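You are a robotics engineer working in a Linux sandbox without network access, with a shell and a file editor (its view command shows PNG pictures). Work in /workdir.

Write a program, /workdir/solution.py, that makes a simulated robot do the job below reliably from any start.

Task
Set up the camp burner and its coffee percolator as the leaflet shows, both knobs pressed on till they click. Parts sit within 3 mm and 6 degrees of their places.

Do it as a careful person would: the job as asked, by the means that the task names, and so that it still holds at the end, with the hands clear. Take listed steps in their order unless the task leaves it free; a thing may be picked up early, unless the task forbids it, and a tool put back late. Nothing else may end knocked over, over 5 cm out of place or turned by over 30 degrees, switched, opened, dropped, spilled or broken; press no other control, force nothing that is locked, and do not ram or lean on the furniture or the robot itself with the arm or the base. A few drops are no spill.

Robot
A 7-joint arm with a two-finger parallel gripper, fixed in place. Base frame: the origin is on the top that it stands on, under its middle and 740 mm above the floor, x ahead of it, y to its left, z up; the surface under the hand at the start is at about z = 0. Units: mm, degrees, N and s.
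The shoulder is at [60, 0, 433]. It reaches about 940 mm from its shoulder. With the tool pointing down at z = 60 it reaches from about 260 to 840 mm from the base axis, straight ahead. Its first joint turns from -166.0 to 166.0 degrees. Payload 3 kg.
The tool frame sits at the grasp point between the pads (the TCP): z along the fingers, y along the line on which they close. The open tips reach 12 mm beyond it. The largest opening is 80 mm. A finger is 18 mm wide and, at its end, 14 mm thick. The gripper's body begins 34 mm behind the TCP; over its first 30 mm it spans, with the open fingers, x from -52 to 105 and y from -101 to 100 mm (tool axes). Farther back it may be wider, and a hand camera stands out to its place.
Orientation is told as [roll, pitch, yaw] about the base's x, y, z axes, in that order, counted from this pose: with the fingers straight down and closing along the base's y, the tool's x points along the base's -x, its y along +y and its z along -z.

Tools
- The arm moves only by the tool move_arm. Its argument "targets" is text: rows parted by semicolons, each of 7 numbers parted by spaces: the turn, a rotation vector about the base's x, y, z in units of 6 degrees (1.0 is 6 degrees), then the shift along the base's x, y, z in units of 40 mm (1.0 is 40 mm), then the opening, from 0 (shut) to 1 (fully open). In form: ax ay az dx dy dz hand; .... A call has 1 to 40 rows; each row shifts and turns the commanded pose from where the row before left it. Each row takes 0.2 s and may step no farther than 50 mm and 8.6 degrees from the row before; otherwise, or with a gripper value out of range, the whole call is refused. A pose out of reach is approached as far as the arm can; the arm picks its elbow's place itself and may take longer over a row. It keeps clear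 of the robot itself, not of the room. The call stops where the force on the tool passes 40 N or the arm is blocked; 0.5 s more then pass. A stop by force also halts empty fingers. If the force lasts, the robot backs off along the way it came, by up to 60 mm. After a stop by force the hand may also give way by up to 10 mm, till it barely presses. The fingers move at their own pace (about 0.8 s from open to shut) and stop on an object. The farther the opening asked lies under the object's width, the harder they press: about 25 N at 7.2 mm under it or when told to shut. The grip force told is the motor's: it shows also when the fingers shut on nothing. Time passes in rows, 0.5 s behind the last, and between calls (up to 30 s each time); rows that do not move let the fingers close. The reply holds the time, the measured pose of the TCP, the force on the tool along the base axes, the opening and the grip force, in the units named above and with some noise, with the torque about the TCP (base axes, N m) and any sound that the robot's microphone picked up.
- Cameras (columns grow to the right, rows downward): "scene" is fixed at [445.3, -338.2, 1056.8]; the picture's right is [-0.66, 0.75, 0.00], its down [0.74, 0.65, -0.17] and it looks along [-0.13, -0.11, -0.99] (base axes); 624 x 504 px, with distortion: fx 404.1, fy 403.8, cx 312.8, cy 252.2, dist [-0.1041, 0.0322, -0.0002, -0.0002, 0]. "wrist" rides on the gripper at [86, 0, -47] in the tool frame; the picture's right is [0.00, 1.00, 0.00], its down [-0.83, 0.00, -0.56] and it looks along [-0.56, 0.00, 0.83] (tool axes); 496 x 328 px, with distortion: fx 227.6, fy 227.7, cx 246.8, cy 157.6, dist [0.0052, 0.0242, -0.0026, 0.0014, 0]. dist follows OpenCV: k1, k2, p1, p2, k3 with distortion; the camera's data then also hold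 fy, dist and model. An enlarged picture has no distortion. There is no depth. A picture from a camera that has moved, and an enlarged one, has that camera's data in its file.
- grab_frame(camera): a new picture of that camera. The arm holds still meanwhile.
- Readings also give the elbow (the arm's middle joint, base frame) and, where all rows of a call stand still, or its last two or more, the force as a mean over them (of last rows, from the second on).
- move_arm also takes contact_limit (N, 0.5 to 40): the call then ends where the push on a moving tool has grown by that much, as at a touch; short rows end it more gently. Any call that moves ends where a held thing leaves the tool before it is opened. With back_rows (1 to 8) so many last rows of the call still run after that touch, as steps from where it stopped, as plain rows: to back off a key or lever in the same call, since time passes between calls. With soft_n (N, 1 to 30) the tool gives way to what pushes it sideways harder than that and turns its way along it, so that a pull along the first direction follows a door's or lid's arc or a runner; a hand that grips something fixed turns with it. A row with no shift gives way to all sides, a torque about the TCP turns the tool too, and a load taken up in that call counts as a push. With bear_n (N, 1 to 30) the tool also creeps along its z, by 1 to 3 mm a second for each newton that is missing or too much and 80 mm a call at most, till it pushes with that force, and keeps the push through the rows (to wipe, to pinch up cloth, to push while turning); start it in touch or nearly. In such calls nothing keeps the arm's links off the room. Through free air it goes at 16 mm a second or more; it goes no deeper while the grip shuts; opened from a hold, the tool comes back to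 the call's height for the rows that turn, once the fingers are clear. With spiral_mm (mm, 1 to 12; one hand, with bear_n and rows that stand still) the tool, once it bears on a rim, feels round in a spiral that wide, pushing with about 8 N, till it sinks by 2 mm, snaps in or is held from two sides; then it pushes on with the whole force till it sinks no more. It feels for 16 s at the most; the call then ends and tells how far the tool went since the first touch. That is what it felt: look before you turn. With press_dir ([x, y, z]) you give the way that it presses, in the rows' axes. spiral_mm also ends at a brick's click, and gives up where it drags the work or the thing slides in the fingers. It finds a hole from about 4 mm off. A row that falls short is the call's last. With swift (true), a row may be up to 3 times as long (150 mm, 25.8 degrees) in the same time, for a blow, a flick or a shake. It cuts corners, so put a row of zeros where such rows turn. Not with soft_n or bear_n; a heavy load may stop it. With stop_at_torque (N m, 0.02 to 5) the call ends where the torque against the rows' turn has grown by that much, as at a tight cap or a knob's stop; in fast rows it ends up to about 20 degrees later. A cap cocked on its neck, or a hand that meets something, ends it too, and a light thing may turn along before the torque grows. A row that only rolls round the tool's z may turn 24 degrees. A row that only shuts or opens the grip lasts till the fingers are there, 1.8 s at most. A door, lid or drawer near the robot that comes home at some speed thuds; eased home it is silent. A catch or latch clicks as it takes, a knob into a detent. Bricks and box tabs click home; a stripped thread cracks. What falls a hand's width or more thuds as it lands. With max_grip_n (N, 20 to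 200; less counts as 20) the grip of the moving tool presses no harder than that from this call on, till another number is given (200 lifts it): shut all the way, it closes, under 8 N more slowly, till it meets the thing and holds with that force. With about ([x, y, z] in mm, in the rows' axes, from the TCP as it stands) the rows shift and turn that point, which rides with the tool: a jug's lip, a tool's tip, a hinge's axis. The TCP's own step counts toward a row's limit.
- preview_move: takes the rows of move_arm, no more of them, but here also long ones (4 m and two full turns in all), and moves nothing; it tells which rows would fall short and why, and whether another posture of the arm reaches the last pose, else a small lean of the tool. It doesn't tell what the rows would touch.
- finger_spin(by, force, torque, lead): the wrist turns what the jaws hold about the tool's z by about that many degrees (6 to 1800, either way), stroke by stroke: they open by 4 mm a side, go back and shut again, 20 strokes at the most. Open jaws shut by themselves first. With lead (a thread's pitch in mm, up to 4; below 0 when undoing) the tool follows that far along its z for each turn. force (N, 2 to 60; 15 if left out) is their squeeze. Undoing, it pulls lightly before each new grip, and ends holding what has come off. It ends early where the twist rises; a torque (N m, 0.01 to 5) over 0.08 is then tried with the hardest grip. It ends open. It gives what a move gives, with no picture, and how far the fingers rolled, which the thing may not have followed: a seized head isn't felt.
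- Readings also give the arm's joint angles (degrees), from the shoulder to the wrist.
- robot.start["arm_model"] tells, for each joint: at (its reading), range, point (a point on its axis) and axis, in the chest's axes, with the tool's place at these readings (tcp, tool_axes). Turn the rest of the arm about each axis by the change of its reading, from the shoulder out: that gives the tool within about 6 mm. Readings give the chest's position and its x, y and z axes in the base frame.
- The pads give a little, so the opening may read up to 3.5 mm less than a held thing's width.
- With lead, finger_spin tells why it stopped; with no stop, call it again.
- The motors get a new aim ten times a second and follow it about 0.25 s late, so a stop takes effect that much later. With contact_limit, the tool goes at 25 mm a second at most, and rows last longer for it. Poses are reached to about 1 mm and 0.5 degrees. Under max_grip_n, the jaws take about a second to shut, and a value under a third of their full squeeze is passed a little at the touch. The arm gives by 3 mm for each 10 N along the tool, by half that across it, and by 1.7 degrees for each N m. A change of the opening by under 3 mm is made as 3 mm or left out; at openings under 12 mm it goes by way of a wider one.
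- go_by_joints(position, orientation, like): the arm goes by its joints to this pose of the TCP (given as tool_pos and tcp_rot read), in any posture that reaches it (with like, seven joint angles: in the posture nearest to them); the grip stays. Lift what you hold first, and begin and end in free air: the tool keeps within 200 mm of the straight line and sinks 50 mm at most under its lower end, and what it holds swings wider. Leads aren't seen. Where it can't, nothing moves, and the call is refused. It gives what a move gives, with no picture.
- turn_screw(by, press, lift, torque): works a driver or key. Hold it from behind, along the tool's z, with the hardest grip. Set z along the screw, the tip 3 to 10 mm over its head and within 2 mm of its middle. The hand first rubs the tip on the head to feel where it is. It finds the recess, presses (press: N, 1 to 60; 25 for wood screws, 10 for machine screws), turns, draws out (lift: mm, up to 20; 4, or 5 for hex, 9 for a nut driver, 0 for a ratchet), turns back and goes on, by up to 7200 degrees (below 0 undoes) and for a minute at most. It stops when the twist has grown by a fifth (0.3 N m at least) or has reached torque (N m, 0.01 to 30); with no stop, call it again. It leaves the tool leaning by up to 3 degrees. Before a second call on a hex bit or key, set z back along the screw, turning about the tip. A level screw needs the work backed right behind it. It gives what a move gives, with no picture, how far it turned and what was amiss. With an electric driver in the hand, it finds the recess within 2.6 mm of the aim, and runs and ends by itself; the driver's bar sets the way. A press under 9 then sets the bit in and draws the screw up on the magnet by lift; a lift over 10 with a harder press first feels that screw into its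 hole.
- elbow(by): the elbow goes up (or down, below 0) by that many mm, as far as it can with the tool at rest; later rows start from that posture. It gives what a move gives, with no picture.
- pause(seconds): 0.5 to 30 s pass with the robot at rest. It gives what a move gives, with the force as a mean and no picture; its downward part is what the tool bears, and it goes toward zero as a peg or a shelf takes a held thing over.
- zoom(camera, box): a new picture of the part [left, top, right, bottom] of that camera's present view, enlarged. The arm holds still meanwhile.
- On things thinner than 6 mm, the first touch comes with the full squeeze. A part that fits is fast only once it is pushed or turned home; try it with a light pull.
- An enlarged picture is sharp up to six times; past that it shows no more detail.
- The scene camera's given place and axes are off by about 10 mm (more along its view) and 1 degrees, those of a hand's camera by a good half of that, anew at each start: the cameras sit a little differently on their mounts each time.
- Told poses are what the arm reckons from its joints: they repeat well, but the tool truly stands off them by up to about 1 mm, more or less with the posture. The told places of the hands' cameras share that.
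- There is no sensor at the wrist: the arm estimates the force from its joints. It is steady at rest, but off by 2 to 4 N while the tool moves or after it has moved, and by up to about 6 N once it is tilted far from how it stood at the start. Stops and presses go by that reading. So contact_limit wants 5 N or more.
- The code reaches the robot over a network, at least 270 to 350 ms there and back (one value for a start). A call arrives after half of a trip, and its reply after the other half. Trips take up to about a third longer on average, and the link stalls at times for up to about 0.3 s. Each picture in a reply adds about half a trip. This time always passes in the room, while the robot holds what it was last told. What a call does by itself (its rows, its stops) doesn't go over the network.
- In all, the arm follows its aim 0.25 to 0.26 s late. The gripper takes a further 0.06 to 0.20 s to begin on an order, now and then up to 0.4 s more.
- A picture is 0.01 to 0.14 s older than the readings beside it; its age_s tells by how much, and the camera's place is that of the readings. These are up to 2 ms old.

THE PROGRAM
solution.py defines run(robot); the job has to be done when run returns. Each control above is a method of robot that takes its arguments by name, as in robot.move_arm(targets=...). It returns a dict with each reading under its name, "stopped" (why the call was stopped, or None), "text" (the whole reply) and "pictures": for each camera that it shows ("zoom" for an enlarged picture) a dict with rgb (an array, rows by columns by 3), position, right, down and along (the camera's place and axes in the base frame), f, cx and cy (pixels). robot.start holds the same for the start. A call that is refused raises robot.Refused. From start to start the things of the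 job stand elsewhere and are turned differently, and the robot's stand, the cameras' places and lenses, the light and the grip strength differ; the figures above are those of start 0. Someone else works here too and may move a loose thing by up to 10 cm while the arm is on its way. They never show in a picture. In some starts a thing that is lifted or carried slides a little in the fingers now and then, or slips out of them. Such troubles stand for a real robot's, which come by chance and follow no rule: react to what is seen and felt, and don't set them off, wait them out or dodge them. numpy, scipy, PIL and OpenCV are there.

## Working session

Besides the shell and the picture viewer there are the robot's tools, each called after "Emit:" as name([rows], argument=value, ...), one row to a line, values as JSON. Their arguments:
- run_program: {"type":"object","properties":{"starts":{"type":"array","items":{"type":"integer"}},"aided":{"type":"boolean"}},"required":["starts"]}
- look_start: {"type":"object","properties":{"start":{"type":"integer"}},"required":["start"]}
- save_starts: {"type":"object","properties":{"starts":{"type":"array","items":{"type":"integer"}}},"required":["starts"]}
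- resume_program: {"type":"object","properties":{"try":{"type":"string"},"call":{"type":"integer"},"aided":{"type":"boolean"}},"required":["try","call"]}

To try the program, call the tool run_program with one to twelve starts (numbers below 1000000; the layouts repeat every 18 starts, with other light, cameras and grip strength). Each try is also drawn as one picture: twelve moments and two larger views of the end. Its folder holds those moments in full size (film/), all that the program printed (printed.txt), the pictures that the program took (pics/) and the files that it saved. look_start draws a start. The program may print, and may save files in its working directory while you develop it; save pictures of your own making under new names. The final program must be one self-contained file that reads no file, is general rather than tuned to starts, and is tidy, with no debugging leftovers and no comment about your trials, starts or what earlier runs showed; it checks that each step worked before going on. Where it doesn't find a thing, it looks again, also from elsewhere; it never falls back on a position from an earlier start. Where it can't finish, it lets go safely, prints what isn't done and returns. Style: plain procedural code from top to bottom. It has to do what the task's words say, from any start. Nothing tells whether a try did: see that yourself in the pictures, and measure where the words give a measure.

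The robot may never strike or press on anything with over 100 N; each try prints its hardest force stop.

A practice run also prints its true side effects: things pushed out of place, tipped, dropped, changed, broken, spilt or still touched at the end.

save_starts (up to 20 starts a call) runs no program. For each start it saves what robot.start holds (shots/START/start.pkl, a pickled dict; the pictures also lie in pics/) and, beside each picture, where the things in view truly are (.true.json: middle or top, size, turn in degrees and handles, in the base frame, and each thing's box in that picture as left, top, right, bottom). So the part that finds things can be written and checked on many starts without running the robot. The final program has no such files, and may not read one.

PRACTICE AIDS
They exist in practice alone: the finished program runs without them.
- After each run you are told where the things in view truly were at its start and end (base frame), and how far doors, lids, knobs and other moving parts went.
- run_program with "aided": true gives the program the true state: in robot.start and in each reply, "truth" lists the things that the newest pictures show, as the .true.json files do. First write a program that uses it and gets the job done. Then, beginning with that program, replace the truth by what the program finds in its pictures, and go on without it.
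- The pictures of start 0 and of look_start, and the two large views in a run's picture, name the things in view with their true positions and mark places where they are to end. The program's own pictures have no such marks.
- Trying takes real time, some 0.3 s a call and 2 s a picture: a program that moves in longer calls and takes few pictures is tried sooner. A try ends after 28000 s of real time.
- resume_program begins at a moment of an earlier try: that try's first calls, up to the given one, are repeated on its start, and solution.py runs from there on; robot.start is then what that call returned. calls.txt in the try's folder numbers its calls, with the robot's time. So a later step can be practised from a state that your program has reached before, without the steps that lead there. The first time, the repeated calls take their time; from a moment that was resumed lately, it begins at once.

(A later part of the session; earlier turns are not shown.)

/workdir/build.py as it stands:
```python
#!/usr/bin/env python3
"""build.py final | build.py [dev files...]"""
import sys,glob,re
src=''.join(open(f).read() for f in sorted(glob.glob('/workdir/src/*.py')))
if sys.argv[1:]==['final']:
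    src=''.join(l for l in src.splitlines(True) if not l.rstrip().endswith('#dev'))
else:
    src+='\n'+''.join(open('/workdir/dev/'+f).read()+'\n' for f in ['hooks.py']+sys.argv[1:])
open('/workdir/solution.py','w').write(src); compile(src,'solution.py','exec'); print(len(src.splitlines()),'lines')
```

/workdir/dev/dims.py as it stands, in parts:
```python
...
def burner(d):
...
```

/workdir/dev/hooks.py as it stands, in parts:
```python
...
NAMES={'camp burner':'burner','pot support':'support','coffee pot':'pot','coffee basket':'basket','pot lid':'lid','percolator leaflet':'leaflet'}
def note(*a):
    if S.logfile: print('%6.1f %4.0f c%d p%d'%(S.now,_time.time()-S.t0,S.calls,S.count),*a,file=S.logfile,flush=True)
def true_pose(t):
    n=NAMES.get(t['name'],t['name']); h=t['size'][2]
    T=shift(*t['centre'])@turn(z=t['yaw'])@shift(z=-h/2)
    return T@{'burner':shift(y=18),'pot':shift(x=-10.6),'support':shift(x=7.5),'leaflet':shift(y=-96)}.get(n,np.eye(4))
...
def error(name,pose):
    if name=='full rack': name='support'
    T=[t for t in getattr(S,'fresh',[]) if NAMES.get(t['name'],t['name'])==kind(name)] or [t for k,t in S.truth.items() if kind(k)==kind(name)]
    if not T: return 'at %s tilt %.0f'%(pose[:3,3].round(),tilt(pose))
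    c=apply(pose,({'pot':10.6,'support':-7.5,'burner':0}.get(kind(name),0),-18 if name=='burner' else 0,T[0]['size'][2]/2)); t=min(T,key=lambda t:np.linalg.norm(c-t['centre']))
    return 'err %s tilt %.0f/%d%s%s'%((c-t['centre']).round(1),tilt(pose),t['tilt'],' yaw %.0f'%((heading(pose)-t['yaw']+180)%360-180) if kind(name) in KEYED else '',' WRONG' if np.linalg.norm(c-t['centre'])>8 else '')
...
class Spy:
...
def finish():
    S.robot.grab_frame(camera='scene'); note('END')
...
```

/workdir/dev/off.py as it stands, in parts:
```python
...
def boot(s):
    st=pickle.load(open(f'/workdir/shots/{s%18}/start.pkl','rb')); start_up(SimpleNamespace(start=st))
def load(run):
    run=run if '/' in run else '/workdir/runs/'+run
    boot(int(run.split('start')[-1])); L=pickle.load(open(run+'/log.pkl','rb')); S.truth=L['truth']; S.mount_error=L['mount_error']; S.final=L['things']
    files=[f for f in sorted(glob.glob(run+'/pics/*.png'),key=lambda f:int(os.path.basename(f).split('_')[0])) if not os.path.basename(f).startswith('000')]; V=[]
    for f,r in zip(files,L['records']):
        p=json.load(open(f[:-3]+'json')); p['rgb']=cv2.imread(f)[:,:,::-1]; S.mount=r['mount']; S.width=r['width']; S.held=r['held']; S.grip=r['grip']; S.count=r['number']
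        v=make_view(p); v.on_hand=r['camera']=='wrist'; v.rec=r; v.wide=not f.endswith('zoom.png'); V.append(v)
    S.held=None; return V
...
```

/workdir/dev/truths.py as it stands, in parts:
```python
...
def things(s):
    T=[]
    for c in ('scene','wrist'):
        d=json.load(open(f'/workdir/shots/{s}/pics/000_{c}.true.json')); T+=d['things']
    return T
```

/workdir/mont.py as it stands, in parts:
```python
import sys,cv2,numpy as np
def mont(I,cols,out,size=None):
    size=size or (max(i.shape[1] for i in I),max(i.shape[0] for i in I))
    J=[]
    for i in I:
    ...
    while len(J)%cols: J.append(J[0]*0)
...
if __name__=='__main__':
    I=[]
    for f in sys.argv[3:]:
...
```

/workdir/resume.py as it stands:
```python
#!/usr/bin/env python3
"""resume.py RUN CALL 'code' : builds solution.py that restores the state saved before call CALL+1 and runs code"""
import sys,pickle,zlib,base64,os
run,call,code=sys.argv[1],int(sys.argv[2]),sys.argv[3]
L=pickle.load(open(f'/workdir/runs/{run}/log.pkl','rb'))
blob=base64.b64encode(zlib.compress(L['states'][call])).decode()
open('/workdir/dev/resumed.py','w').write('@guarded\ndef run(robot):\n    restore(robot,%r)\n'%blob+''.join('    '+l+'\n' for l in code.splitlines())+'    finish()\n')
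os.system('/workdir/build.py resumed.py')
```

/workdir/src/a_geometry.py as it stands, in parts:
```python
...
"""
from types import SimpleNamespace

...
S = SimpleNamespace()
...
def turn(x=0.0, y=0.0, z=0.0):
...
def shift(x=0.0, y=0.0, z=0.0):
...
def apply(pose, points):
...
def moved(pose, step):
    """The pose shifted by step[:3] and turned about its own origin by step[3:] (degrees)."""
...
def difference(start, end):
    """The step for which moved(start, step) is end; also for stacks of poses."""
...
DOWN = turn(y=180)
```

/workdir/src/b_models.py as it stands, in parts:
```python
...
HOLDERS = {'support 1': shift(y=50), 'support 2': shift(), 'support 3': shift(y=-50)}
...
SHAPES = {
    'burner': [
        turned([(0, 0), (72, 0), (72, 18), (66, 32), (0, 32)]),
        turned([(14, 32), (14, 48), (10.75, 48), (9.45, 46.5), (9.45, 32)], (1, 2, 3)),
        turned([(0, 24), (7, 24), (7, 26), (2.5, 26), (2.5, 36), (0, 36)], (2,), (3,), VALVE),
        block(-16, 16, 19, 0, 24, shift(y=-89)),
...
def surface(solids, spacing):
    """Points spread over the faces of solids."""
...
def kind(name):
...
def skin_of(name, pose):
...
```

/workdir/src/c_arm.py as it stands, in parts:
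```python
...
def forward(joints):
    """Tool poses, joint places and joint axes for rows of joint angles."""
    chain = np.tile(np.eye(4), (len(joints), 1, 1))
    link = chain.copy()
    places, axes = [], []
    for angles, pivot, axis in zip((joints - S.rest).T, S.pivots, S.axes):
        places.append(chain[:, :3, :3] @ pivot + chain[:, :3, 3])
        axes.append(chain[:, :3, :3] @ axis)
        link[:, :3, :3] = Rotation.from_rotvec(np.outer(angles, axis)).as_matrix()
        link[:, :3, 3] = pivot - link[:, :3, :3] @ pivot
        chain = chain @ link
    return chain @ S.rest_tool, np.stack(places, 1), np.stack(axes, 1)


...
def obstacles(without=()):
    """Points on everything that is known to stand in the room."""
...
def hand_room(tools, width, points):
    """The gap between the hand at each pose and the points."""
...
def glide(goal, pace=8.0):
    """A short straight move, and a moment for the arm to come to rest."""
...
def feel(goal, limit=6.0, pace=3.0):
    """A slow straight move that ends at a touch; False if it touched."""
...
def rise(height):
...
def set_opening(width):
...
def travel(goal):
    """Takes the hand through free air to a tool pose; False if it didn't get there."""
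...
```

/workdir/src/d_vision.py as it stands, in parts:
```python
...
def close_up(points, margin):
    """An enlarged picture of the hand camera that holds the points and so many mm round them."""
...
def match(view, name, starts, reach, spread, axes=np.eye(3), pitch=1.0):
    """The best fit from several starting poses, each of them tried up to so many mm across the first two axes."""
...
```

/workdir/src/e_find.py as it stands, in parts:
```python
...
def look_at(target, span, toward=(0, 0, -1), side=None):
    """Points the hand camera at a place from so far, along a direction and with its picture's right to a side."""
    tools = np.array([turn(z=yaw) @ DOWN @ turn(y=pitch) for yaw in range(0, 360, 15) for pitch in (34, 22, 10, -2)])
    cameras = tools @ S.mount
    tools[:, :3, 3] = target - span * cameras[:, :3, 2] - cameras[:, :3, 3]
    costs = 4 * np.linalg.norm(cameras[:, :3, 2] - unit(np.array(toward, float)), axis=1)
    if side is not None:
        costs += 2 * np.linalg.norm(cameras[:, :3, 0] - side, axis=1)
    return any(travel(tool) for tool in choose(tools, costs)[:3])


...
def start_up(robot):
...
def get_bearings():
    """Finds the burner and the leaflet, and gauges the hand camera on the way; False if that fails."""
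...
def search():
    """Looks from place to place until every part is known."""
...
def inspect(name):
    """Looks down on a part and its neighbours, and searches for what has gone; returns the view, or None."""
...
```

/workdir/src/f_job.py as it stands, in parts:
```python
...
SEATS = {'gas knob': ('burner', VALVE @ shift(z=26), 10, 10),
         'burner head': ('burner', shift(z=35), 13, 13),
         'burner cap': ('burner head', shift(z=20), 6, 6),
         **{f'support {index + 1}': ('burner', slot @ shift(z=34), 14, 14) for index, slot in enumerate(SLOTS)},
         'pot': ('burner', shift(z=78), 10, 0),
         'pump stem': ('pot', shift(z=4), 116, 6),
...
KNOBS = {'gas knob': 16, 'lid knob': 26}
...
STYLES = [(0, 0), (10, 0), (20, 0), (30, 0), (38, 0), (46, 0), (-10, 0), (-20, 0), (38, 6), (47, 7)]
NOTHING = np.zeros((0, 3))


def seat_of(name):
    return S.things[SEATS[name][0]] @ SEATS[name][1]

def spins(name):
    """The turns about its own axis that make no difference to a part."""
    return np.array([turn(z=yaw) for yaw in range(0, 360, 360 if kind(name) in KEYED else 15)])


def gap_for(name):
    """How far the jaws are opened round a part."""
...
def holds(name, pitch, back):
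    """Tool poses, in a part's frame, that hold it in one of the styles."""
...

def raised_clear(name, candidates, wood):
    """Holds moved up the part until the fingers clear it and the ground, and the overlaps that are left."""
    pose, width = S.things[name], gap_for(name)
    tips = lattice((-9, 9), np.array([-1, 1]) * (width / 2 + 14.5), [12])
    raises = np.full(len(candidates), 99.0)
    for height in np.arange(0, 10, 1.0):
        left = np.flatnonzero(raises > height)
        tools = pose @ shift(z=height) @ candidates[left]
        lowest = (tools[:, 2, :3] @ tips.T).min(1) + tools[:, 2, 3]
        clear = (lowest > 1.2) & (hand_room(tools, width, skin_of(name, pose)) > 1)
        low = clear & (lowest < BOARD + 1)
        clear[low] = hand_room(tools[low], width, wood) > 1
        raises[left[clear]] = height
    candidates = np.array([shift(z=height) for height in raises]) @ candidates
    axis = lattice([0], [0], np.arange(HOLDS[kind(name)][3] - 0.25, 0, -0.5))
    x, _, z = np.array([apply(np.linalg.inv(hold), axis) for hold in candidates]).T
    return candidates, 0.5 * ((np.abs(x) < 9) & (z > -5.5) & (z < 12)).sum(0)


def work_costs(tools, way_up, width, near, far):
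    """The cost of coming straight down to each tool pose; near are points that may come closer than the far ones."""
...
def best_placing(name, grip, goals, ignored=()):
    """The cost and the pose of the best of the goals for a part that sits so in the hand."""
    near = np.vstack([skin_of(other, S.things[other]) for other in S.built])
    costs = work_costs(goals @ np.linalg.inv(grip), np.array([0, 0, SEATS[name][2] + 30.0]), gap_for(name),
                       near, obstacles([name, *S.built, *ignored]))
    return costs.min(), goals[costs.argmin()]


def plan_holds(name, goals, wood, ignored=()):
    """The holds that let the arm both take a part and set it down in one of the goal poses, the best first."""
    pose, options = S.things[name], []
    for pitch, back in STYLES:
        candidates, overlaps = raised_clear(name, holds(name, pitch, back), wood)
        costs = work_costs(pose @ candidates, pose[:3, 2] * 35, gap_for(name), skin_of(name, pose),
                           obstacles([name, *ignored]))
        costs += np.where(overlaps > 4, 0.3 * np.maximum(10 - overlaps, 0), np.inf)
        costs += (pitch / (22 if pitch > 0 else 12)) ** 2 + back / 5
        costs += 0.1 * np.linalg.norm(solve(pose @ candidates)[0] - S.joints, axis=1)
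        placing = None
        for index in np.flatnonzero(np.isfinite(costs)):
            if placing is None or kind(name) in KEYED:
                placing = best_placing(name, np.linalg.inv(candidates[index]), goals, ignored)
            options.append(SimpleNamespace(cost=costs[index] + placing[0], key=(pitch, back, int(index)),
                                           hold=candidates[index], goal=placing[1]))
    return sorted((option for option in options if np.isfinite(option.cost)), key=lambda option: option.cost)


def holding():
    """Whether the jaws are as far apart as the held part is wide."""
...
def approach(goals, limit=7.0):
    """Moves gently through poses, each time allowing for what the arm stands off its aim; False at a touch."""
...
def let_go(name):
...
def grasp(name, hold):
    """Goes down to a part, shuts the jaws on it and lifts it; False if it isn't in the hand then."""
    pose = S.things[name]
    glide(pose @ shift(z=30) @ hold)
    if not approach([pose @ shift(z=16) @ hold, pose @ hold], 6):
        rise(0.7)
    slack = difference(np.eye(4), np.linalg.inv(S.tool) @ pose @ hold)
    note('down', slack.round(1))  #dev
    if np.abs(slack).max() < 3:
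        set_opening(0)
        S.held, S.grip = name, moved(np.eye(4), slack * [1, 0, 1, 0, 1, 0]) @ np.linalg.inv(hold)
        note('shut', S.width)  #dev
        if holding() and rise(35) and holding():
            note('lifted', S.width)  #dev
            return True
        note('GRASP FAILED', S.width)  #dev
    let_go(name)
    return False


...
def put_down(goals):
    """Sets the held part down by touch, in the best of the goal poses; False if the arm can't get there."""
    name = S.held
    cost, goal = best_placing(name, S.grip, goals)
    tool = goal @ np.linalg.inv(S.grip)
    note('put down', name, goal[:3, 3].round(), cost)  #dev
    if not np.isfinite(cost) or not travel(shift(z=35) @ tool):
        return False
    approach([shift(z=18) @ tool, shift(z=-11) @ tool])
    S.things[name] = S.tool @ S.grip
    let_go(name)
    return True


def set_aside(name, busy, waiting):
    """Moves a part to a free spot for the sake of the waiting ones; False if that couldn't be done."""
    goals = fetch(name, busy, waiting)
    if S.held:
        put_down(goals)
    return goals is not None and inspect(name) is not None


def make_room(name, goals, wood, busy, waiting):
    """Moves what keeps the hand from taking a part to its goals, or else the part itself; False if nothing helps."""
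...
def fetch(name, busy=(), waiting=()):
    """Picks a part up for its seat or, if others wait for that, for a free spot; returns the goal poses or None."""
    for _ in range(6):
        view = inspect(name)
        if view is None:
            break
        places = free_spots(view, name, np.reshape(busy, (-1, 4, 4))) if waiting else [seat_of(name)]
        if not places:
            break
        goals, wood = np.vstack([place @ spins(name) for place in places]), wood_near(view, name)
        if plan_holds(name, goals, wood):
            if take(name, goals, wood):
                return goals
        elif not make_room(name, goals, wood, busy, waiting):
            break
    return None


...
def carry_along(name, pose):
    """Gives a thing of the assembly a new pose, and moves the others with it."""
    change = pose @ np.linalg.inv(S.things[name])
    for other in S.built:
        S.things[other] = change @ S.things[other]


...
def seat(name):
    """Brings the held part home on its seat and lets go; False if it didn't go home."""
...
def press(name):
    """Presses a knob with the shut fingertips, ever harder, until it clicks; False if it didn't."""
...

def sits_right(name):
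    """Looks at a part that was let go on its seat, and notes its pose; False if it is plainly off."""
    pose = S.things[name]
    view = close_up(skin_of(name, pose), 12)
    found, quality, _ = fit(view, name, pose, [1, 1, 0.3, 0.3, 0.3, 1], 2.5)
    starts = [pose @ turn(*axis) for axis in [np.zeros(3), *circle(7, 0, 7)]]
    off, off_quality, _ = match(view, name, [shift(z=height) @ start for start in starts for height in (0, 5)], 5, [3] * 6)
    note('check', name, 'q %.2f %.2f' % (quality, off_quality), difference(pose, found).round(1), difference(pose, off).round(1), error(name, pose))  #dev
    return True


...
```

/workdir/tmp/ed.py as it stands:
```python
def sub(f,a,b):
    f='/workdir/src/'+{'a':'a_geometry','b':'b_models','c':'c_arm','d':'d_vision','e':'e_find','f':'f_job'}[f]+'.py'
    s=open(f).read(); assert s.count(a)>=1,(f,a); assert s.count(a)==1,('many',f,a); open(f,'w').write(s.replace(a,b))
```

View /workdir/tmp/m.png

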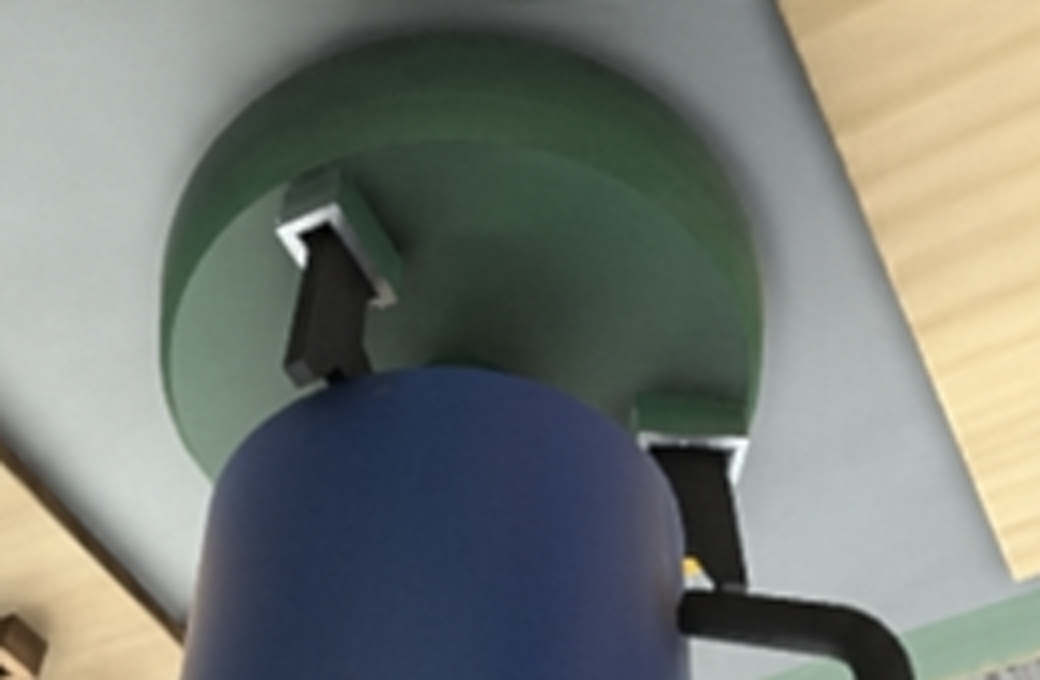

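```bash
cd /workdir && cat > tmp/e2.py <<'EOF'
exec(open('/workdir/tmp/ed.py').read())
sub('e',"for pitch in (34, 22, 10, -2)])","for pitch in (34, 22, 10, -2, -12)])")
sub('f','''def raised_clear(name, candidates, wood):''','''def raised_clear(name, candidates, skin, wood):''')
sub('f',"(hand_room(tools, width, skin_of(name, pose)) > 1)","(hand_room(tools, width, skin) > 1)")
sub('f','''    pose, options = S.things[name], []
    for pitch, back in STYLES:
        candidates, overlaps = raised_clear(name, holds(name, pitch, back), wood)''','''    pose, options = S.things[name], []
    fine_skin = apply(pose, surface(SHAPES[kind(name)], 2.5))
    for pitch, back in STYLES:
        candidates, overlaps = raised_clear(name, holds(name, pitch, back), fine_skin, wood)''')
sub('f','''    """Gives a thing of the assembly a new pose, and moves the others with it."""
    change = pose @ np.linalg.inv(S.things[name])
    for other in S.built:''','''    """Gives a thing of the assembly a new pose, and moves those that came after it too."""
    change = pose @ np.linalg.inv(S.things[name])
    for other in S.built[S.built.index(name):]:''')
s=open('/workdir/src/f_job.py').read()
i=s.index('def sits_right(name):')
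s=s[:i]+'''def side_views(names, slope):
    """Enlarged views of things of the assembly, slanting down from three sides."""
    points = np.vstack([skin_of(name, S.things[name]) for name in names])
    for angle in (0, 120, 240):
        if look_at(points.mean(0), 270, (S.things['burner'] @ turn(z=angle))[:3, :3] @ (1, 0, -slope)):
            yield close_up(points, 10)


def sits_right(name):
    """Whether a part that was let go shows on its seat, from here or else from the sides."""
    pose = S.things[name]
    for view in chain([close_up(skin_of(name, pose), 12)], side_views([name], 2.5)):
        found, quality, _ = match(view, name, [pose], 1 if name in HOLDERS else 3, [1, 1, 0.5, 0.5, 0.5, 1])
        note('check', name, 'q %.2f 0' % quality, difference(pose, found).round(1), error(name, found))  #dev
        if quality > 0.45:
            return True
    return False


def install(name):
    """Takes one part from where it lies to its seat; False if that failed."""
    for _ in range(5):
        if fetch(name) is None:
            break
        origin = S.things[name]
        if not seat(name):
            if not put_down(origin @ spins(name)):
                break
        elif sits_right(name) and (name not in KNOBS or S.clicked or press(name) and sits_right(name)):
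            return True
        else:
            S.built.remove(name)
    return False


def measure_pot():
    """Measures the burner and the pot on it from the sides; False if they don't show."""
    names, steps = ('burner', 'pot'), []
    for view in side_views(names, 1):
        fits = [match(view, name, [S.things[name]], 4, [2, 2, 0.3, 0.1, 0.1, 2]) for name in names]
        note('side', 'q %.2f %.2f' % (fits[0][1], fits[1][1]), difference(fits[1][0], fits[0][0] @ shift(z=78)).round(1))  #dev
        if min(quality for _, quality, _ in fits) > 0.5:
            steps.append([difference(S.things[name], pose) for name, (pose, _, _) in zip(names, fits)])
    if steps:
        for name, pose in [(name, moved(S.things[name], step)) for name, step in zip(names, np.mean(steps, 0))]:
            carry_along(name, pose)
    return bool(steps)


def centre_pot():
    """Draws the pot, which the later steps may have dragged, to its place by the handle; False if it stays off."""
    pitches = np.tile([0, 10, 20, 30, -10, -20], 2)
    handle = np.array([shift(x=62, z=104) @ turn(z=180 * (index // 6)) @ DOWN @ turn(y=pitch) @ shift(z=-3.2)
                       for index, pitch in enumerate(pitches)])
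    for leeway in (1.2, 1.5, 2, 2.5):
        if not measure_pot():
            return False
        pot, place = S.things['pot'], seat_of('pot')
        step = difference(pot, place)
        note('POT OFF', step.round(1), error('pot', pot), error('burner', S.things['burner']))  #dev
        if np.hypot(*step[:2]) < leeway and abs(step[5]) < 2 * leeway:
            return True
        costs = work_costs(pot @ handle, np.array([0, 0, 50.0]), 22, assembly(), obstacles(S.built)) + (pitches / 20) ** 2
        tool, S.opening = pot @ handle[costs.argmin()], 22.0
        note('handle', costs.round(1))  #dev
        if np.isfinite(costs.min()) and travel(shift(z=50) @ tool):
            if approach([shift(z=20) @ tool, tool, tool]):
                set_opening(0)
                approach([place @ np.linalg.inv(pot) @ tool] * 2, 10)
                note('drawn', S.width, S.force, difference(place @ np.linalg.inv(pot) @ tool, S.tool).round(1))  #dev
                carry_along('pot', place)
                set_opening(22)
            rise(50)
    return False


def run(robot):
    robot = Spy(robot)  #dev
    start_up(robot)
    if not get_bearings():
        print("Not done: the burner and its leaflet weren't found.")
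        return
    search()
    S.tabletop = Delaunay([pose[:2, 3] for name, pose in S.things.items() if name not in ('stand', 'robot')]
                          + list(apply(S.things['leaflet'], [(-200, 0, 0), (200, 0, 0)])[:, :2]))
    if not all(install(name) for name in SEATS):
        print('Not done:', ', '.join(name for name in SEATS if name not in S.built))
    elif not centre_pot():
        print("Not done: the pot isn't seen in the middle of the burner.")
    if S.held:
        feel(shift(z=-S.aim[2, 3]) @ S.aim)
        let_go(S.held)
    rise(60)
    finish()  #dev
'''
open('/workdir/src/f_job.py','w').write(s)
sub('a',"from types import SimpleNamespace","from itertools import chain\nfrom types import SimpleNamespace")
sub('c','''    chain = np.tile(np.eye(4), (len(joints), 1, 1))
    link = chain.copy()''','''    reached = np.tile(np.eye(4), (len(joints), 1, 1))
    link = reached.copy()''')
sub('c','''        places.append(chain[:, :3, :3] @ pivot + chain[:, :3, 3])
        axes.append(chain[:, :3, :3] @ axis)''','''        places.append(reached[:, :3, :3] @ pivot + reached[:, :3, 3])
        axes.append(reached[:, :3, :3] @ axis)''')
sub('c','''        chain = chain @ link
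    return chain @ S.rest_tool''','''        reached = reached @ link
    return reached @ S.rest_tool''')
sub('f','''    near = np.vstack([skin_of(other, S.things[other]) for other in S.built])
    costs = work_costs(goals @ np.linalg.inv(grip), np.array([0, 0, SEATS[name][2] + 30.0]), gap_for(name),
                       near, obstacles([name, *S.built, *ignored]))''','''    costs = work_costs(goals @ np.linalg.inv(grip), np.array([0, 0, SEATS[name][2] + 30.0]), gap_for(name),
                       assembly(), obstacles([name, *S.built, *ignored]))''')
sub('f','''def spins(name):''','''def assembly():
    """Points on what has been put together so far."""
    return np.vstack([skin_of(name, S.things[name]) for name in S.built])


def spins(name):''')
sub('f','''    """Sets the held part down by touch, in the best of the goal poses; False if the arm can't get there."""
    name = S.held
    cost, goal = best_placing(name, S.grip, goals)
    tool = goal @ np.linalg.inv(S.grip)
    note('put down', name, goal[:3, 3].round(), cost)  #dev
    if not np.isfinite(cost) or not travel(shift(z=35) @ tool):
        return False
    approach([shift(z=18) @ tool, shift(z=-11) @ tool])
    S.things[name] = S.tool @ S.grip
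    let_go(name)
    return True
''','''    """Sets the held part down by touch in the best of the goal poses; False if it is still in the hand."""
    name = S.held
    cost, goal = best_placing(name, S.grip, goals)
    tool = goal @ np.linalg.inv(S.grip)
    note('put down', name, goal[:3, 3].round(), cost)  #dev
    if holding() and np.isfinite(cost) and travel(shift(z=35) @ tool) and holding():
        approach([shift(z=18) @ tool, shift(z=-11) @ tool])
        S.things[name] = S.tool @ S.grip
        let_go(name)
    elif not holding():
        note('LOST', name)  #dev
        S.held = None
        del S.things[name]
    return not S.held
''')
sub('f','''    goals = fetch(name, busy, waiting)
    if S.held:
        put_down(goals)
    return goals is not None and inspect(name) is not None
''','''    goals = fetch(name, busy, waiting)
    return goals is not None and put_down(goals) and inspect(name) is not None
''')
sub('f','''                return True
    return not waiting and kind(name) != 'support' and set_aside(name, [], [name])''','''                return True
            if S.held:
                return False
    return not waiting and kind(name) != 'support' and set_aside(name, [], [name])''')
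sub('f','''        elif not make_room(name, goals, wood, busy, waiting):
            break''','''        elif not make_room(name, goals, wood, busy, waiting) or S.held:
            break''')
EOF
python3 tmp/e2.py && ./resume.py 019_start40 331 '
S.opening=0.0
note("result",centre_pot())
rise(60)
'
```

```text
1609 lines
```

Emit:
resume_program(try="019_start40", call=331, aided=true)

```text
start 40: the program ran to its end; ended at 813 s after 42 calls; force stops 0; side effects: none; picture: runs/021_start40/film.png
truly, at the start (base frame, mm): camp burner middle [455.0, -215.0, 24.0], turned 131.0 degrees; burner head middle [681.0, -468.0, 21.0], turned 89.0 degrees; burner cap middle [725.0, -388.0, 16.0], turned 148.0 degrees; pot support middle [671.0, -277.0, 35.0], turned 130.0 degrees; pot support middle [633.0, -309.0, 35.0], turned 130.0 degrees; pot support middle [595.0, -341.0, 35.0], turned 130.0 degrees; coffee pot middle [278.0, -137.0, 68.0], turned 165.0 degrees; pump stem middle [462.0, -426.0, 64.0], turned 49.0 degrees; coffee basket middle [227.0, 6.0, 27.0], turned 135.0 degrees; spreader plate middle [260.0, 138.0, 10.0], turned -155.0 degrees; pot lid middle [391.0, -45.0, 19.0], turned 135.0 degrees; gas knob middle [737.0, -307.0, 16.0], turned 30.0 degrees; lid knob middle [582.0, -515.0, 21.0], turned -9.0 degrees; coffee pot board middle [296.0, -55.0, 4.0], turned 135.0 degrees
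truly, at the end (base frame, mm): camp burner middle [455.0, -214.0, 24.0], turned 132.0 degrees; pot support middle [432.0, -184.0, 61.0], turned 101.0 degrees; pot support middle [483.0, -240.0, 61.0], turned -19.0 degrees; pot support middle [409.0, -255.0, 61.0], turned -139.0 degrees; coffee pot middle [435.0, -217.0, 138.0], turned 131.0 degrees; pot lid middle [442.0, -226.0, 203.0], turned 116.0 degrees; gas knob middle [509.0, -167.0, 34.0], turned 42.0 degrees; lid knob middle [442.0, -226.0, 215.0], turned -42.0 degrees; percolator leaflet middle [184.0, -394.0, 133.0], turned 122.0 degrees; coffee pot board middle [296.0, -55.0, 4.0], turned 135.0 degrees; burner board middle [632.0, -385.0, 12.0], turned 130.0 degrees
```

```bash
cd /workdir && ./lg 021_start40 0 9999 all | grep -v travel
```

```text
700 c333 p110 side q .76 .85 [-2. 1.3 0 0 0 .9]
711 c336 p111 side q .57 .81 [-.6 4.9 0 0 0 -.1]
717 c338 p112 side q .89 .77 [-2.8 1. 0 0 0 .1]
717 c338 p112 POT OFF [-1.8 2.4 0 0 0 .3] err [.2 .2 .1] tilt 0/0 yaw -0 err [.8 1.5 .1] tilt 0/0 yaw -1
717 c338 p112 handle [.8 1.3 7.3 9.9 1.4 inf 1.3 inf inf inf 1.3 7.3]
732 c345 p112 drawn 8.4 [.7 -.8 .7] [-.5 .1 -.1 -.1 0 .4]
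740 c349 p113 side q .76 .89 [-1.5 -2.3 0 0 0 .8]
752 c352 p114 side q .75 .80 [-2.3 -1.6 0 0 0 .5]
768 c355 p115 side q .88 .77 [-2.2 -2.3 0 0 0 -.2]
768 c355 p115 POT OFF [-2. -2.1 0 0 0 .4] err [.4 .8 .1] tilt 0/0 yaw 0 err [-.3 .7 .1] tilt 0/0 yaw -0
768 c355 p115 handle [.8 1.4 7.6 inf 1.4 inf 1.3 inf inf inf 1.4 7.6]
783 c362 p115 drawn 8.6 [1. 1.8 .8] [.2 .3 .1 -.1 0 -.1]
791 c366 p116 side q .75 .88 [0 -1.2 0 0 0 1.]
802 c369 p117 side q .77 .79 [-1.1 -.4 0 0 0 .2]
808 c371 p118 side q .87 .77 [-1. -.9 0 0 0 .2]
808 c371 p118 POT OFF [-.7 -.9 0 0 0 .5] err [.3 .6 .1] tilt 0/0 yaw 0 err [-.2 .8 .1] tilt 0/0 yaw -0
808 c371 p118 result True
812 c373 p119 END
```

```bash
cd /workdir && cat > tmp/e3.py <<'EOF'
exec(open('/workdir/tmp/ed.py').read())
s=open('/workdir/src/f_job.py').read()
i=s.index('def centre_pot():'); j=s.index('def run(robot):')
s=s[:i]+'''def draw_pot(change):
    """Takes the pot by the top of its handle and moves it on the supports, watching how far it goes."""
    pot, pitches = S.things['pot'], np.tile([0, 10, 20, 30, -10, -20], 2)
    tools = np.array([pot @ shift(x=62, z=104) @ turn(z=180 * (index // 6)) @ DOWN @ turn(y=pitch) @ shift(z=-3.2)
                      for index, pitch in enumerate(pitches)])
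    costs = work_costs(tools, np.array([0, 0, 50.0]), 22, assembly(), obstacles(S.built)) + (pitches / 20) ** 2
    tool, S.opening = tools[costs.argmin()], 22.0
    note('handle', costs.round(1))  #dev
    if not np.isfinite(costs.min()) or not travel(shift(z=50) @ tool):
        return
    if approach([shift(z=20) @ tool, tool]):
        seen, quality, _ = match(close_up(skin_of('pot', pot), 10), 'pot', [pot], 3, ON_THE_LEVEL)
        note('before %.2f' % quality, difference(pot, seen).round(1))  #dev
        goal = change @ seen
        set_opening(0)
        for _ in range(3):
            seen, quality, _ = match(close_up(skin_of('pot', seen), 10), 'pot', [seen], 3, ON_THE_LEVEL)
            step = difference(seen, goal) * [1, 1, 0, 0, 0, 1]
            note('drawing %.2f' % quality, step.round(1), S.force)  #dev
            if quality < 0.45 or np.abs(step).max() < 0.5:
                break
            glide(moved(seen, step) @ np.linalg.inv(seen) @ S.aim)
            seen = goal
        carry_along('pot', change @ pot)
        set_opening(22)
    rise(50)


def centre_pot():
    """Brings the pot, which the later steps may have dragged, back to its place; False if it isn't seen there."""
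    for leeway in (1.2, 1.5, 2, 2.5):
        if not measure_pot():
            return False
        step = difference(S.things['pot'], seat_of('pot'))
        note('POT OFF', step.round(1), error('pot', S.things['pot']), error('burner', S.things['burner']))  #dev
        if np.hypot(*step[:2]) < leeway and abs(step[5]) < 2 * leeway:
            return True
        draw_pot(seat_of('pot') @ np.linalg.inv(S.things['pot']))
    return False


'''+s[j:]
open('/workdir/src/f_job.py','w').write(s)
sub('f',"fits = [match(view, name, [S.things[name]], 4, [2, 2, 0.3, 0.1, 0.1, 2]) for name in names]","fits = [match(view, name, [S.things[name]], reach, ON_THE_LEVEL) for name, reach in zip(names, (2, 4))]")
sub('f',"if min(quality for _, quality, _ in fits) > 0.5:","if min(quality for _, quality, _ in fits) > 0.58:")
sub('f',"NOTHING = np.zeros((0, 3))\n","NOTHING = np.zeros((0, 3))\n# How far a thing that stands on its seat may be off: mm along, then degrees about the base's axes.\nON_THE_LEVEL = [2, 2, 0.3, 0.1, 0.1, 2]\n")
EOF
python3 tmp/e3.py && ./resume.py 019_start40 331 '
S.opening=0.0
S.things["burner"]=shift(-2.5,0.7)@S.things["burner"]
note("result",centre_pot())
rise(60)
'
```

```text
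1626 lines
```

Emit:
resume_program(try="019_start40", call=331, aided=true)

```text
start 40: the program ran to its end; ended at 873 s after 64 calls; force stops 0; side effects: none; picture: runs/022_start40/film.png
truly, at the start (base frame, mm): camp burner middle [455.0, -215.0, 24.0], turned 131.0 degrees; burner head middle [681.0, -468.0, 21.0], turned 89.0 degrees; burner cap middle [725.0, -388.0, 16.0], turned 148.0 degrees; pot support middle [671.0, -277.0, 35.0], turned 130.0 degrees; pot support middle [633.0, -309.0, 35.0], turned 130.0 degrees; pot support middle [595.0, -341.0, 35.0], turned 130.0 degrees; coffee pot middle [278.0, -137.0, 68.0], turned 165.0 degrees; pump stem middle [462.0, -426.0, 64.0], turned 49.0 degrees; coffee basket middle [227.0, 6.0, 27.0], turned 135.0 degrees; spreader plate middle [260.0, 138.0, 10.0], turned -155.0 degrees; pot lid middle [391.0, -45.0, 19.0], turned 135.0 degrees; gas knob middle [737.0, -307.0, 16.0], turned 30.0 degrees; lid knob middle [582.0, -515.0, 21.0], turned -9.0 degrees; coffee pot board middle [296.0, -55.0, 4.0], turned 135.0 degrees
truly, at the end (base frame, mm): camp burner middle [455.0, -214.0, 24.0], turned 132.0 degrees; pot support middle [433.0, -184.0, 61.0], turned 102.0 degrees; pot support middle [483.0, -240.0, 61.0], turned -19.0 degrees; coffee pot middle [437.0, -219.0, 138.0], turned 131.0 degrees; pump stem middle [444.0, -227.0, 142.0], turned 14.0 degrees; coffee basket middle [444.0, -227.0, 166.0], turned 98.0 degrees; spreader plate middle [444.0, -228.0, 191.0], turned 126.0 degrees; pot lid middle [444.0, -228.0, 203.0], turned 116.0 degrees; gas knob middle [509.0, -167.0, 34.0], turned 42.0 degrees; lid knob middle [444.0, -228.0, 215.0], turned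 -42.0 degrees; coffee pot board middle [296.0, -55.0, 4.0], turned 135.0 degrees; percolator leaflet middle [184.0, -394.0, 133.0], turned 122.0 degrees; burner board middle [632.0, -385.0, 12.0], turned 130.0 degrees
```

```bash
cd /workdir && ./lg 022_start40 0 9999 all | grep -v travel | head -30; python3 mont.py tmp/m.png 3 $(ls runs/022_start40/pics/*zoom.png | tail -15 | head -3)
```

```text
700 c333 p110 side q .71 .85 [-2.1 1.2 0 0 0 .9]
711 c336 p111 side q .63 .81 [-.4 2.6 0 0 0 -.5]
717 c338 p112 side q .87 .77 [-2.6 1.1 0 0 0 .2]
717 c338 p112 POT OFF [-1.7 1.6 0 0 0 .2] err [.3 .3 .1] tilt 0/0 yaw -0 err [.9 .7 .1] tilt 0/0 yaw -1
717 c338 p112 handle [.8 1.3 7.3 9.9 1.4 inf 1.3 inf inf inf 1.3 7.3]
727 c342 p113 before .00 [-3. -3. 0 0 0 0]
729 c344 p114 drawing .00 [1.3 4.6 0 0 0 .2] [-.7 .5 -.4]
738 c348 p115 side q .77 .85 [-2.1 .8 0 0 0 1.]
750 c351 p116 side q .57 .81 [.5 2.8 0 0 0 .9]
765 c354 p117 side q .90 .79 [-3.1 .6 0 0 0 .1]
765 c354 p117 POT OFF [-2.6 .7 0 0 0 .6] err [.3 .8 .1] tilt 0/0 yaw -0 err [0 .4 .1] tilt 0/0 yaw -1
765 c354 p117 handle [.8 1.3 7.4 9.9 1.4 inf 1.3 inf inf inf 1.3 7.4]
775 c358 p118 before .00 [-3. -3. 0 0 0 0]
777 c360 p119 drawing .33 [.7 3.6 0 0 0 .6] [-.6 1. -.1]
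786 c364 p120 side q .82 .76 [-1.8 .6 0 0 0 1.1]
797 c367 p121 side q .72 .77 [-3.2 1.3 0 0 0 .6]
803 c369 p122 side q .90 .78 [-3.1 .9 0 0 0 .2]
803 c369 p122 POT OFF [-2.7 .9 0 0 0 .6] err [.4 .7 .1] tilt 0/0 yaw -0 err [0 .6 .1] tilt 0/0 yaw -0
803 c369 p122 handle [.8 1.3 7.3 9.9 1.4 inf 1.3 inf inf inf 1.3 7.3]
814 c373 p123 before .00 [-3. -3. 0 0 0 0]
816 c375 p124 drawing .00 [.4 3.9 0 0 0 .6] [-1.4 1. .2]
825 c379 p125 side q .80 .80 [-2.4 .3 -.1 0 0 .8]
836 c382 p126 side q .58 .77 [-5. 1.2 0 0 0 1.5]
852 c385 p127 side q .89 .79 [-3.3 .4 0 0 0 0]
852 c385 p127 POT OFF [-3.6 .6 0 0 0 .8] err [.4 .8 .1] tilt 0/0 yaw 0 err [-1. .5 .1] tilt 0/0 yaw -0
852 c385 p127 handle [.8 1.3 7.3 9.9 1.4 inf 1.3 inf inf inf 1.3 7.3]
863 c389 p128 before .00 [-3. -3. 0 0 0 0]
864 c391 p129 drawing .00 [-.6 3.6 0 0 0 .8] [.9 2.1 1.6]
869 c393 p129 result False
873 c395 p130 END
```

View /workdir/tmp/m.png

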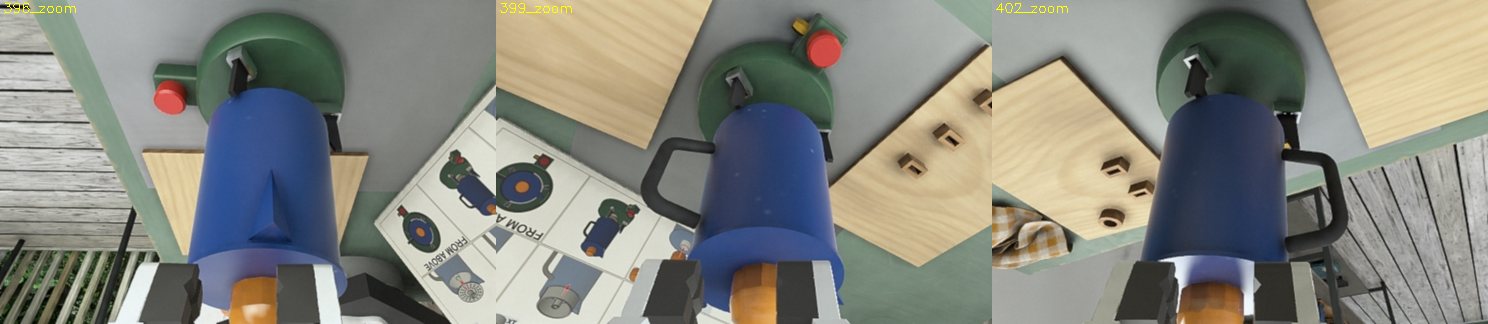

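```bash
cd /workdir && python3 mont.py tmp/m.png 2 $(ls runs/022_start40/pics/*zoom.png | tail -12 | head -2)
```

```text
(no output)
```

View /workdir/tmp/m.png

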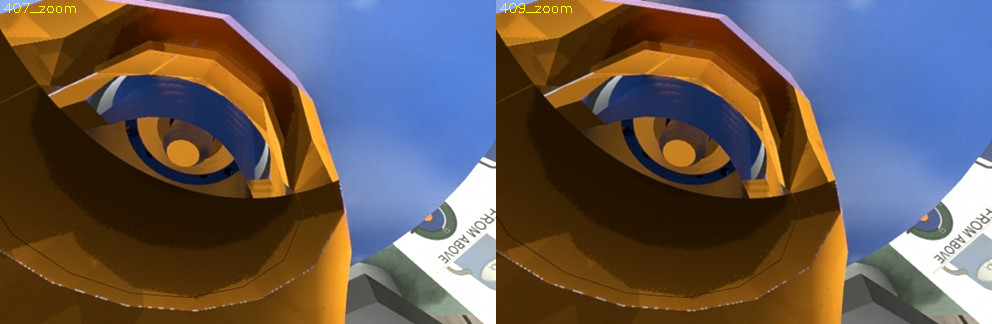

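```bash
cd /workdir && cat > tmp/c4.py <<'EOF'
exec(open('/workdir/dev/off.py').read())
for s in range(18):
    boot(s); T={}
    for f in glob.glob(f'shots/{s}/pics/*.true.json'):
        d=json.load(open(f)); d=d if isinstance(d,list) else d.get('things',d)
        for t in d: T[NAMES.get(t['name'],t['name'])]=t
    if 'burner' not in T: print(s,'no burner'); continue
    S.things['burner']=true_pose(T['burner'])
    if 'leaflet' in T: S.things['leaflet']=true_pose(T['leaflet'])
    for n in SEATS: S.things[n]=seat_of(n); S.built.append(n)
    pot=S.things['pot']; out=[]
    for r in (64,):
      for yaw,ps in ((180,(0,-10,-20,-30)),(0,(10,20,30))):
        tools=np.array([pot@shift(x=r,z=104)@turn(z=yaw)@DOWN@turn(y=p)@shift(z=-3.2) for p in ps])
        out.append(work_costs(tools,np.array([0,0,50.]),22,assembly(),obstacles(S.built)).round(1))
        if s==0: print(yaw,hand_room(tools,22,assembly()).round(1), hand_room(tools,22,skin_of('lid knob',S.things['lid knob'])).round(1))
    print(s,'leaflet' in T,*out)
EOF
python3 tmp/c4.py
```

```text
180 [4.2 6.5 6.5 6.5] [ 4.2 15.5 27.4 30. ]
0 [6.5 6.5 6.5] [19. 30. 30.]
0 True [1.2 0.9 3.1 3.2] [0.9 3.1 3.2]
1 False [2.9 1.8 1.5 1.4] [0.8 0.8 0.8]
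2 True [5.6 3.4 2.7 2.3] [0.8 0.8 0.8]
3 True [1.2 0.8 1.2 inf] [0.8 1.2 inf]
4 True [1.2 1.2 6.7 inf] [1.2 6.7 inf]
5 False [1.2 0.9 3.  3.2] [0.9 3.  3.2]
6 False [4.3 2.6 2.1 1.8] [0.8 0.8 0.8]
7 False [1.2 1.  6.  6.7] [1.  6.  6.7]
8 True [1.2 0.9 2.5 inf] [0.9 2.5 inf]
9 True [1.2 0.9 3.1 3.2] [0.9 3.1 3.2]
10 True [1.2 0.9 2.  2.6] [0.9 2.  2.6]
11 True [1.2 0.8 2.3 inf] [0.8 2.4 inf]
12 True [4.9 3.2 2.6 2.3] [0.8 0.8 0.8]
13 True [1.2 1.  5.2 5.4] [inf inf inf]
14 True [inf 4.2 3.3 2.7] [0.8 0.9 0.9]
15 True [1.2 1.  5.4 5.7] [1.  5.4 5.7]
16 False [1.2 0.9 2.5 inf] [0.9 2.5 inf]
17 False [3.  2.  1.7 1.5] [0.8 0.8 0.8]
```

```bash
cd /workdir && cat > tmp/e4.py <<'EOF'
exec(open('/workdir/tmp/ed.py').read())
s=open('/workdir/src/f_job.py').read()
i=s.index('def draw_pot(change):'); j=s.index('def centre_pot():')
s=s[:i]+'''def draw_pot(change):
    """Takes the pot by the top of its handle and moves it on the supports, watching how far it goes."""
    pot, pitches = S.things['pot'], np.array([-10, -20, -30])
    tools = np.array([pot @ shift(x=64, z=104) @ turn(x=180) @ turn(y=pitch) @ shift(z=-3.2) for pitch in pitches])
    costs = work_costs(tools, np.array([0, 0, 50.0]), 22, assembly(), obstacles(S.built)) - pitches / 8
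    tool, S.opening = tools[costs.argmin()], 22.0
    note('handle', costs.round(1))  #dev
    if not np.isfinite(costs.min()) or not travel(shift(z=50) @ tool):
        return
    if approach([shift(z=20) @ tool, tool]):
        seen, quality, _ = match(close_up(skin_of('pot', pot), 10), 'pot', [pot], 3, ON_THE_LEVEL)
        note('before %.2f' % quality, difference(pot, seen).round(1))  #dev
        goal = change @ seen
        set_opening(0)
        glide(change @ S.aim)
        for _ in range(2 if quality > 0.45 else 0):
            seen, quality, _ = match(close_up(skin_of('pot', goal), 10), 'pot', [goal], 3, ON_THE_LEVEL)
            note('drawing %.2f' % quality, difference(seen, goal).round(1), S.force)  #dev
            if quality > 0.45:
                glide(shift(*difference(seen, goal)[:2]) @ S.aim)
        carry_along('pot', change @ pot)
        set_opening(22)
    rise(50)


'''+s[j:]
open('/workdir/src/f_job.py','w').write(s)
sub('f',"for angle in (0, 120, 240):","for angle in (90, 210, 330):")
EOF
python3 tmp/e4.py && python3 -c "
exec(open('/workdir/dev/off.py').read())
print(np.abs(turn(x=180)-turn(z=180)@DOWN).max())" && ./resume.py 019_start40 331 '
S.opening=0.0
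S.things["burner"]=shift(-2.5,0.7)@S.things["burner"]
note("result",centre_pot())
rise(60)
'
```

```text
1.2246467991473535e-16
1623 lines
```

Emit:
resume_program(try="019_start40", call=331, aided=true)

```text
start 40: the program ran to its end; ended at 797 s after 45 calls; force stops 0; side effects: none; picture: runs/023_start40/film.png
truly, at the start (base frame, mm): camp burner middle [455.0, -215.0, 24.0], turned 131.0 degrees; burner head middle [681.0, -468.0, 21.0], turned 89.0 degrees; burner cap middle [725.0, -388.0, 16.0], turned 148.0 degrees; pot support middle [671.0, -277.0, 35.0], turned 130.0 degrees; pot support middle [633.0, -309.0, 35.0], turned 130.0 degrees; pot support middle [595.0, -341.0, 35.0], turned 130.0 degrees; coffee pot middle [278.0, -137.0, 68.0], turned 165.0 degrees; pump stem middle [462.0, -426.0, 64.0], turned 49.0 degrees; coffee basket middle [227.0, 6.0, 27.0], turned 135.0 degrees; spreader plate middle [260.0, 138.0, 10.0], turned -155.0 degrees; pot lid middle [391.0, -45.0, 19.0], turned 135.0 degrees; gas knob middle [737.0, -307.0, 16.0], turned 30.0 degrees; lid knob middle [582.0, -515.0, 21.0], turned -9.0 degrees; coffee pot board middle [296.0, -55.0, 4.0], turned 135.0 degrees
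truly, at the end (base frame, mm): camp burner middle [455.0, -214.0, 24.0], turned 132.0 degrees; pot support middle [432.0, -184.0, 61.0], turned 101.0 degrees; pot support middle [483.0, -240.0, 61.0], turned -19.0 degrees; pot support middle [409.0, -255.0, 61.0], turned -138.0 degrees; coffee pot middle [434.0, -218.0, 138.0], turned 131.0 degrees; pot lid middle [442.0, -227.0, 203.0], turned 116.0 degrees; gas knob middle [509.0, -167.0, 34.0], turned 42.0 degrees; lid knob middle [442.0, -227.0, 215.0], turned -42.0 degrees; burner board middle [632.0, -385.0, 12.0], turned 130.0 degrees; percolator leaflet middle [184.0, -394.0, 133.0], turned 122.0 degrees; coffee pot board middle [296.0, -55.0, 4.0], turned 135.0 degrees
```

```bash
cd /workdir && ./lg 023_start40 0 9999 all | grep -v travel | head -30; python3 mont.py tmp/m.png 3 $(ls runs/023_start40/pics/*zoom.png | tail -9 | head -6)
```

```text
700 c333 p110 side q .70 .81 [-.4 2.3 0 0 0 -.1]
706 c335 p111 side q .87 .82 [-3. 1.4 0 0 0 .5]
712 c337 p112 side q .75 .85 [-1.9 .8 0 0 0 .5]
712 c337 p112 POT OFF [-1.8 1.5 0 0 0 .3] err [.4 .1 .1] tilt 0/0 yaw -0 err [.9 .5 .1] tilt 0/0 yaw -1
712 c337 p112 handle [2.4 9. inf]
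724 c341 p113 before .75 [.4 -1. .1 0 0 -.1]
728 c344 p114 drawing .73 [-.6 -.3 -.1 0 0 .2] [.8 .9 1.5]
730 c346 p115 drawing .66 [.2 -.5 -.1 0 0 -.3] [.9 1.5 1.5]
740 c351 p116 side q .57 .80 [1.3 3.7 0 0 0 -.2]
745 c353 p117 side q .87 .83 [-2.5 .7 0 0 0 .4]
752 c355 p118 side q .78 .84 [-1.6 .2 0 0 0 .4]
752 c355 p118 POT OFF [-2. .5 0 0 0 .4] err [0 1.1 .1] tilt 0/0 yaw -0 err [.2 .5 .1] tilt 0/0 yaw -1
752 c355 p118 handle [2.4 9.1 inf]
764 c359 p119 before .73 [.3 -1.1 .1 0 0 -.2]
767 c362 p120 drawing .74 [-.5 -.9 -.1 0 0 .2] [1.3 .7 .9]
769 c364 p121 drawing .71 [.1 -.3 -.1 0 0 -.1] [1.8 1.7 2.1]
781 c370 p122 side q .49 .81 [2.4 3. 0 0 0 .7]
786 c372 p123 side q .85 .80 [-.5 .4 0 0 0 .1]
792 c374 p124 side q .78 .86 [.3 -.2 0 0 0 .1]
792 c374 p124 POT OFF [-.1 .1 0 0 0 .1] err [.7 .4 .1] tilt 0/0 yaw 0 err [-.1 .5 .1] tilt 0/0 yaw -1
792 c374 p124 result True
797 c376 p125 END
```

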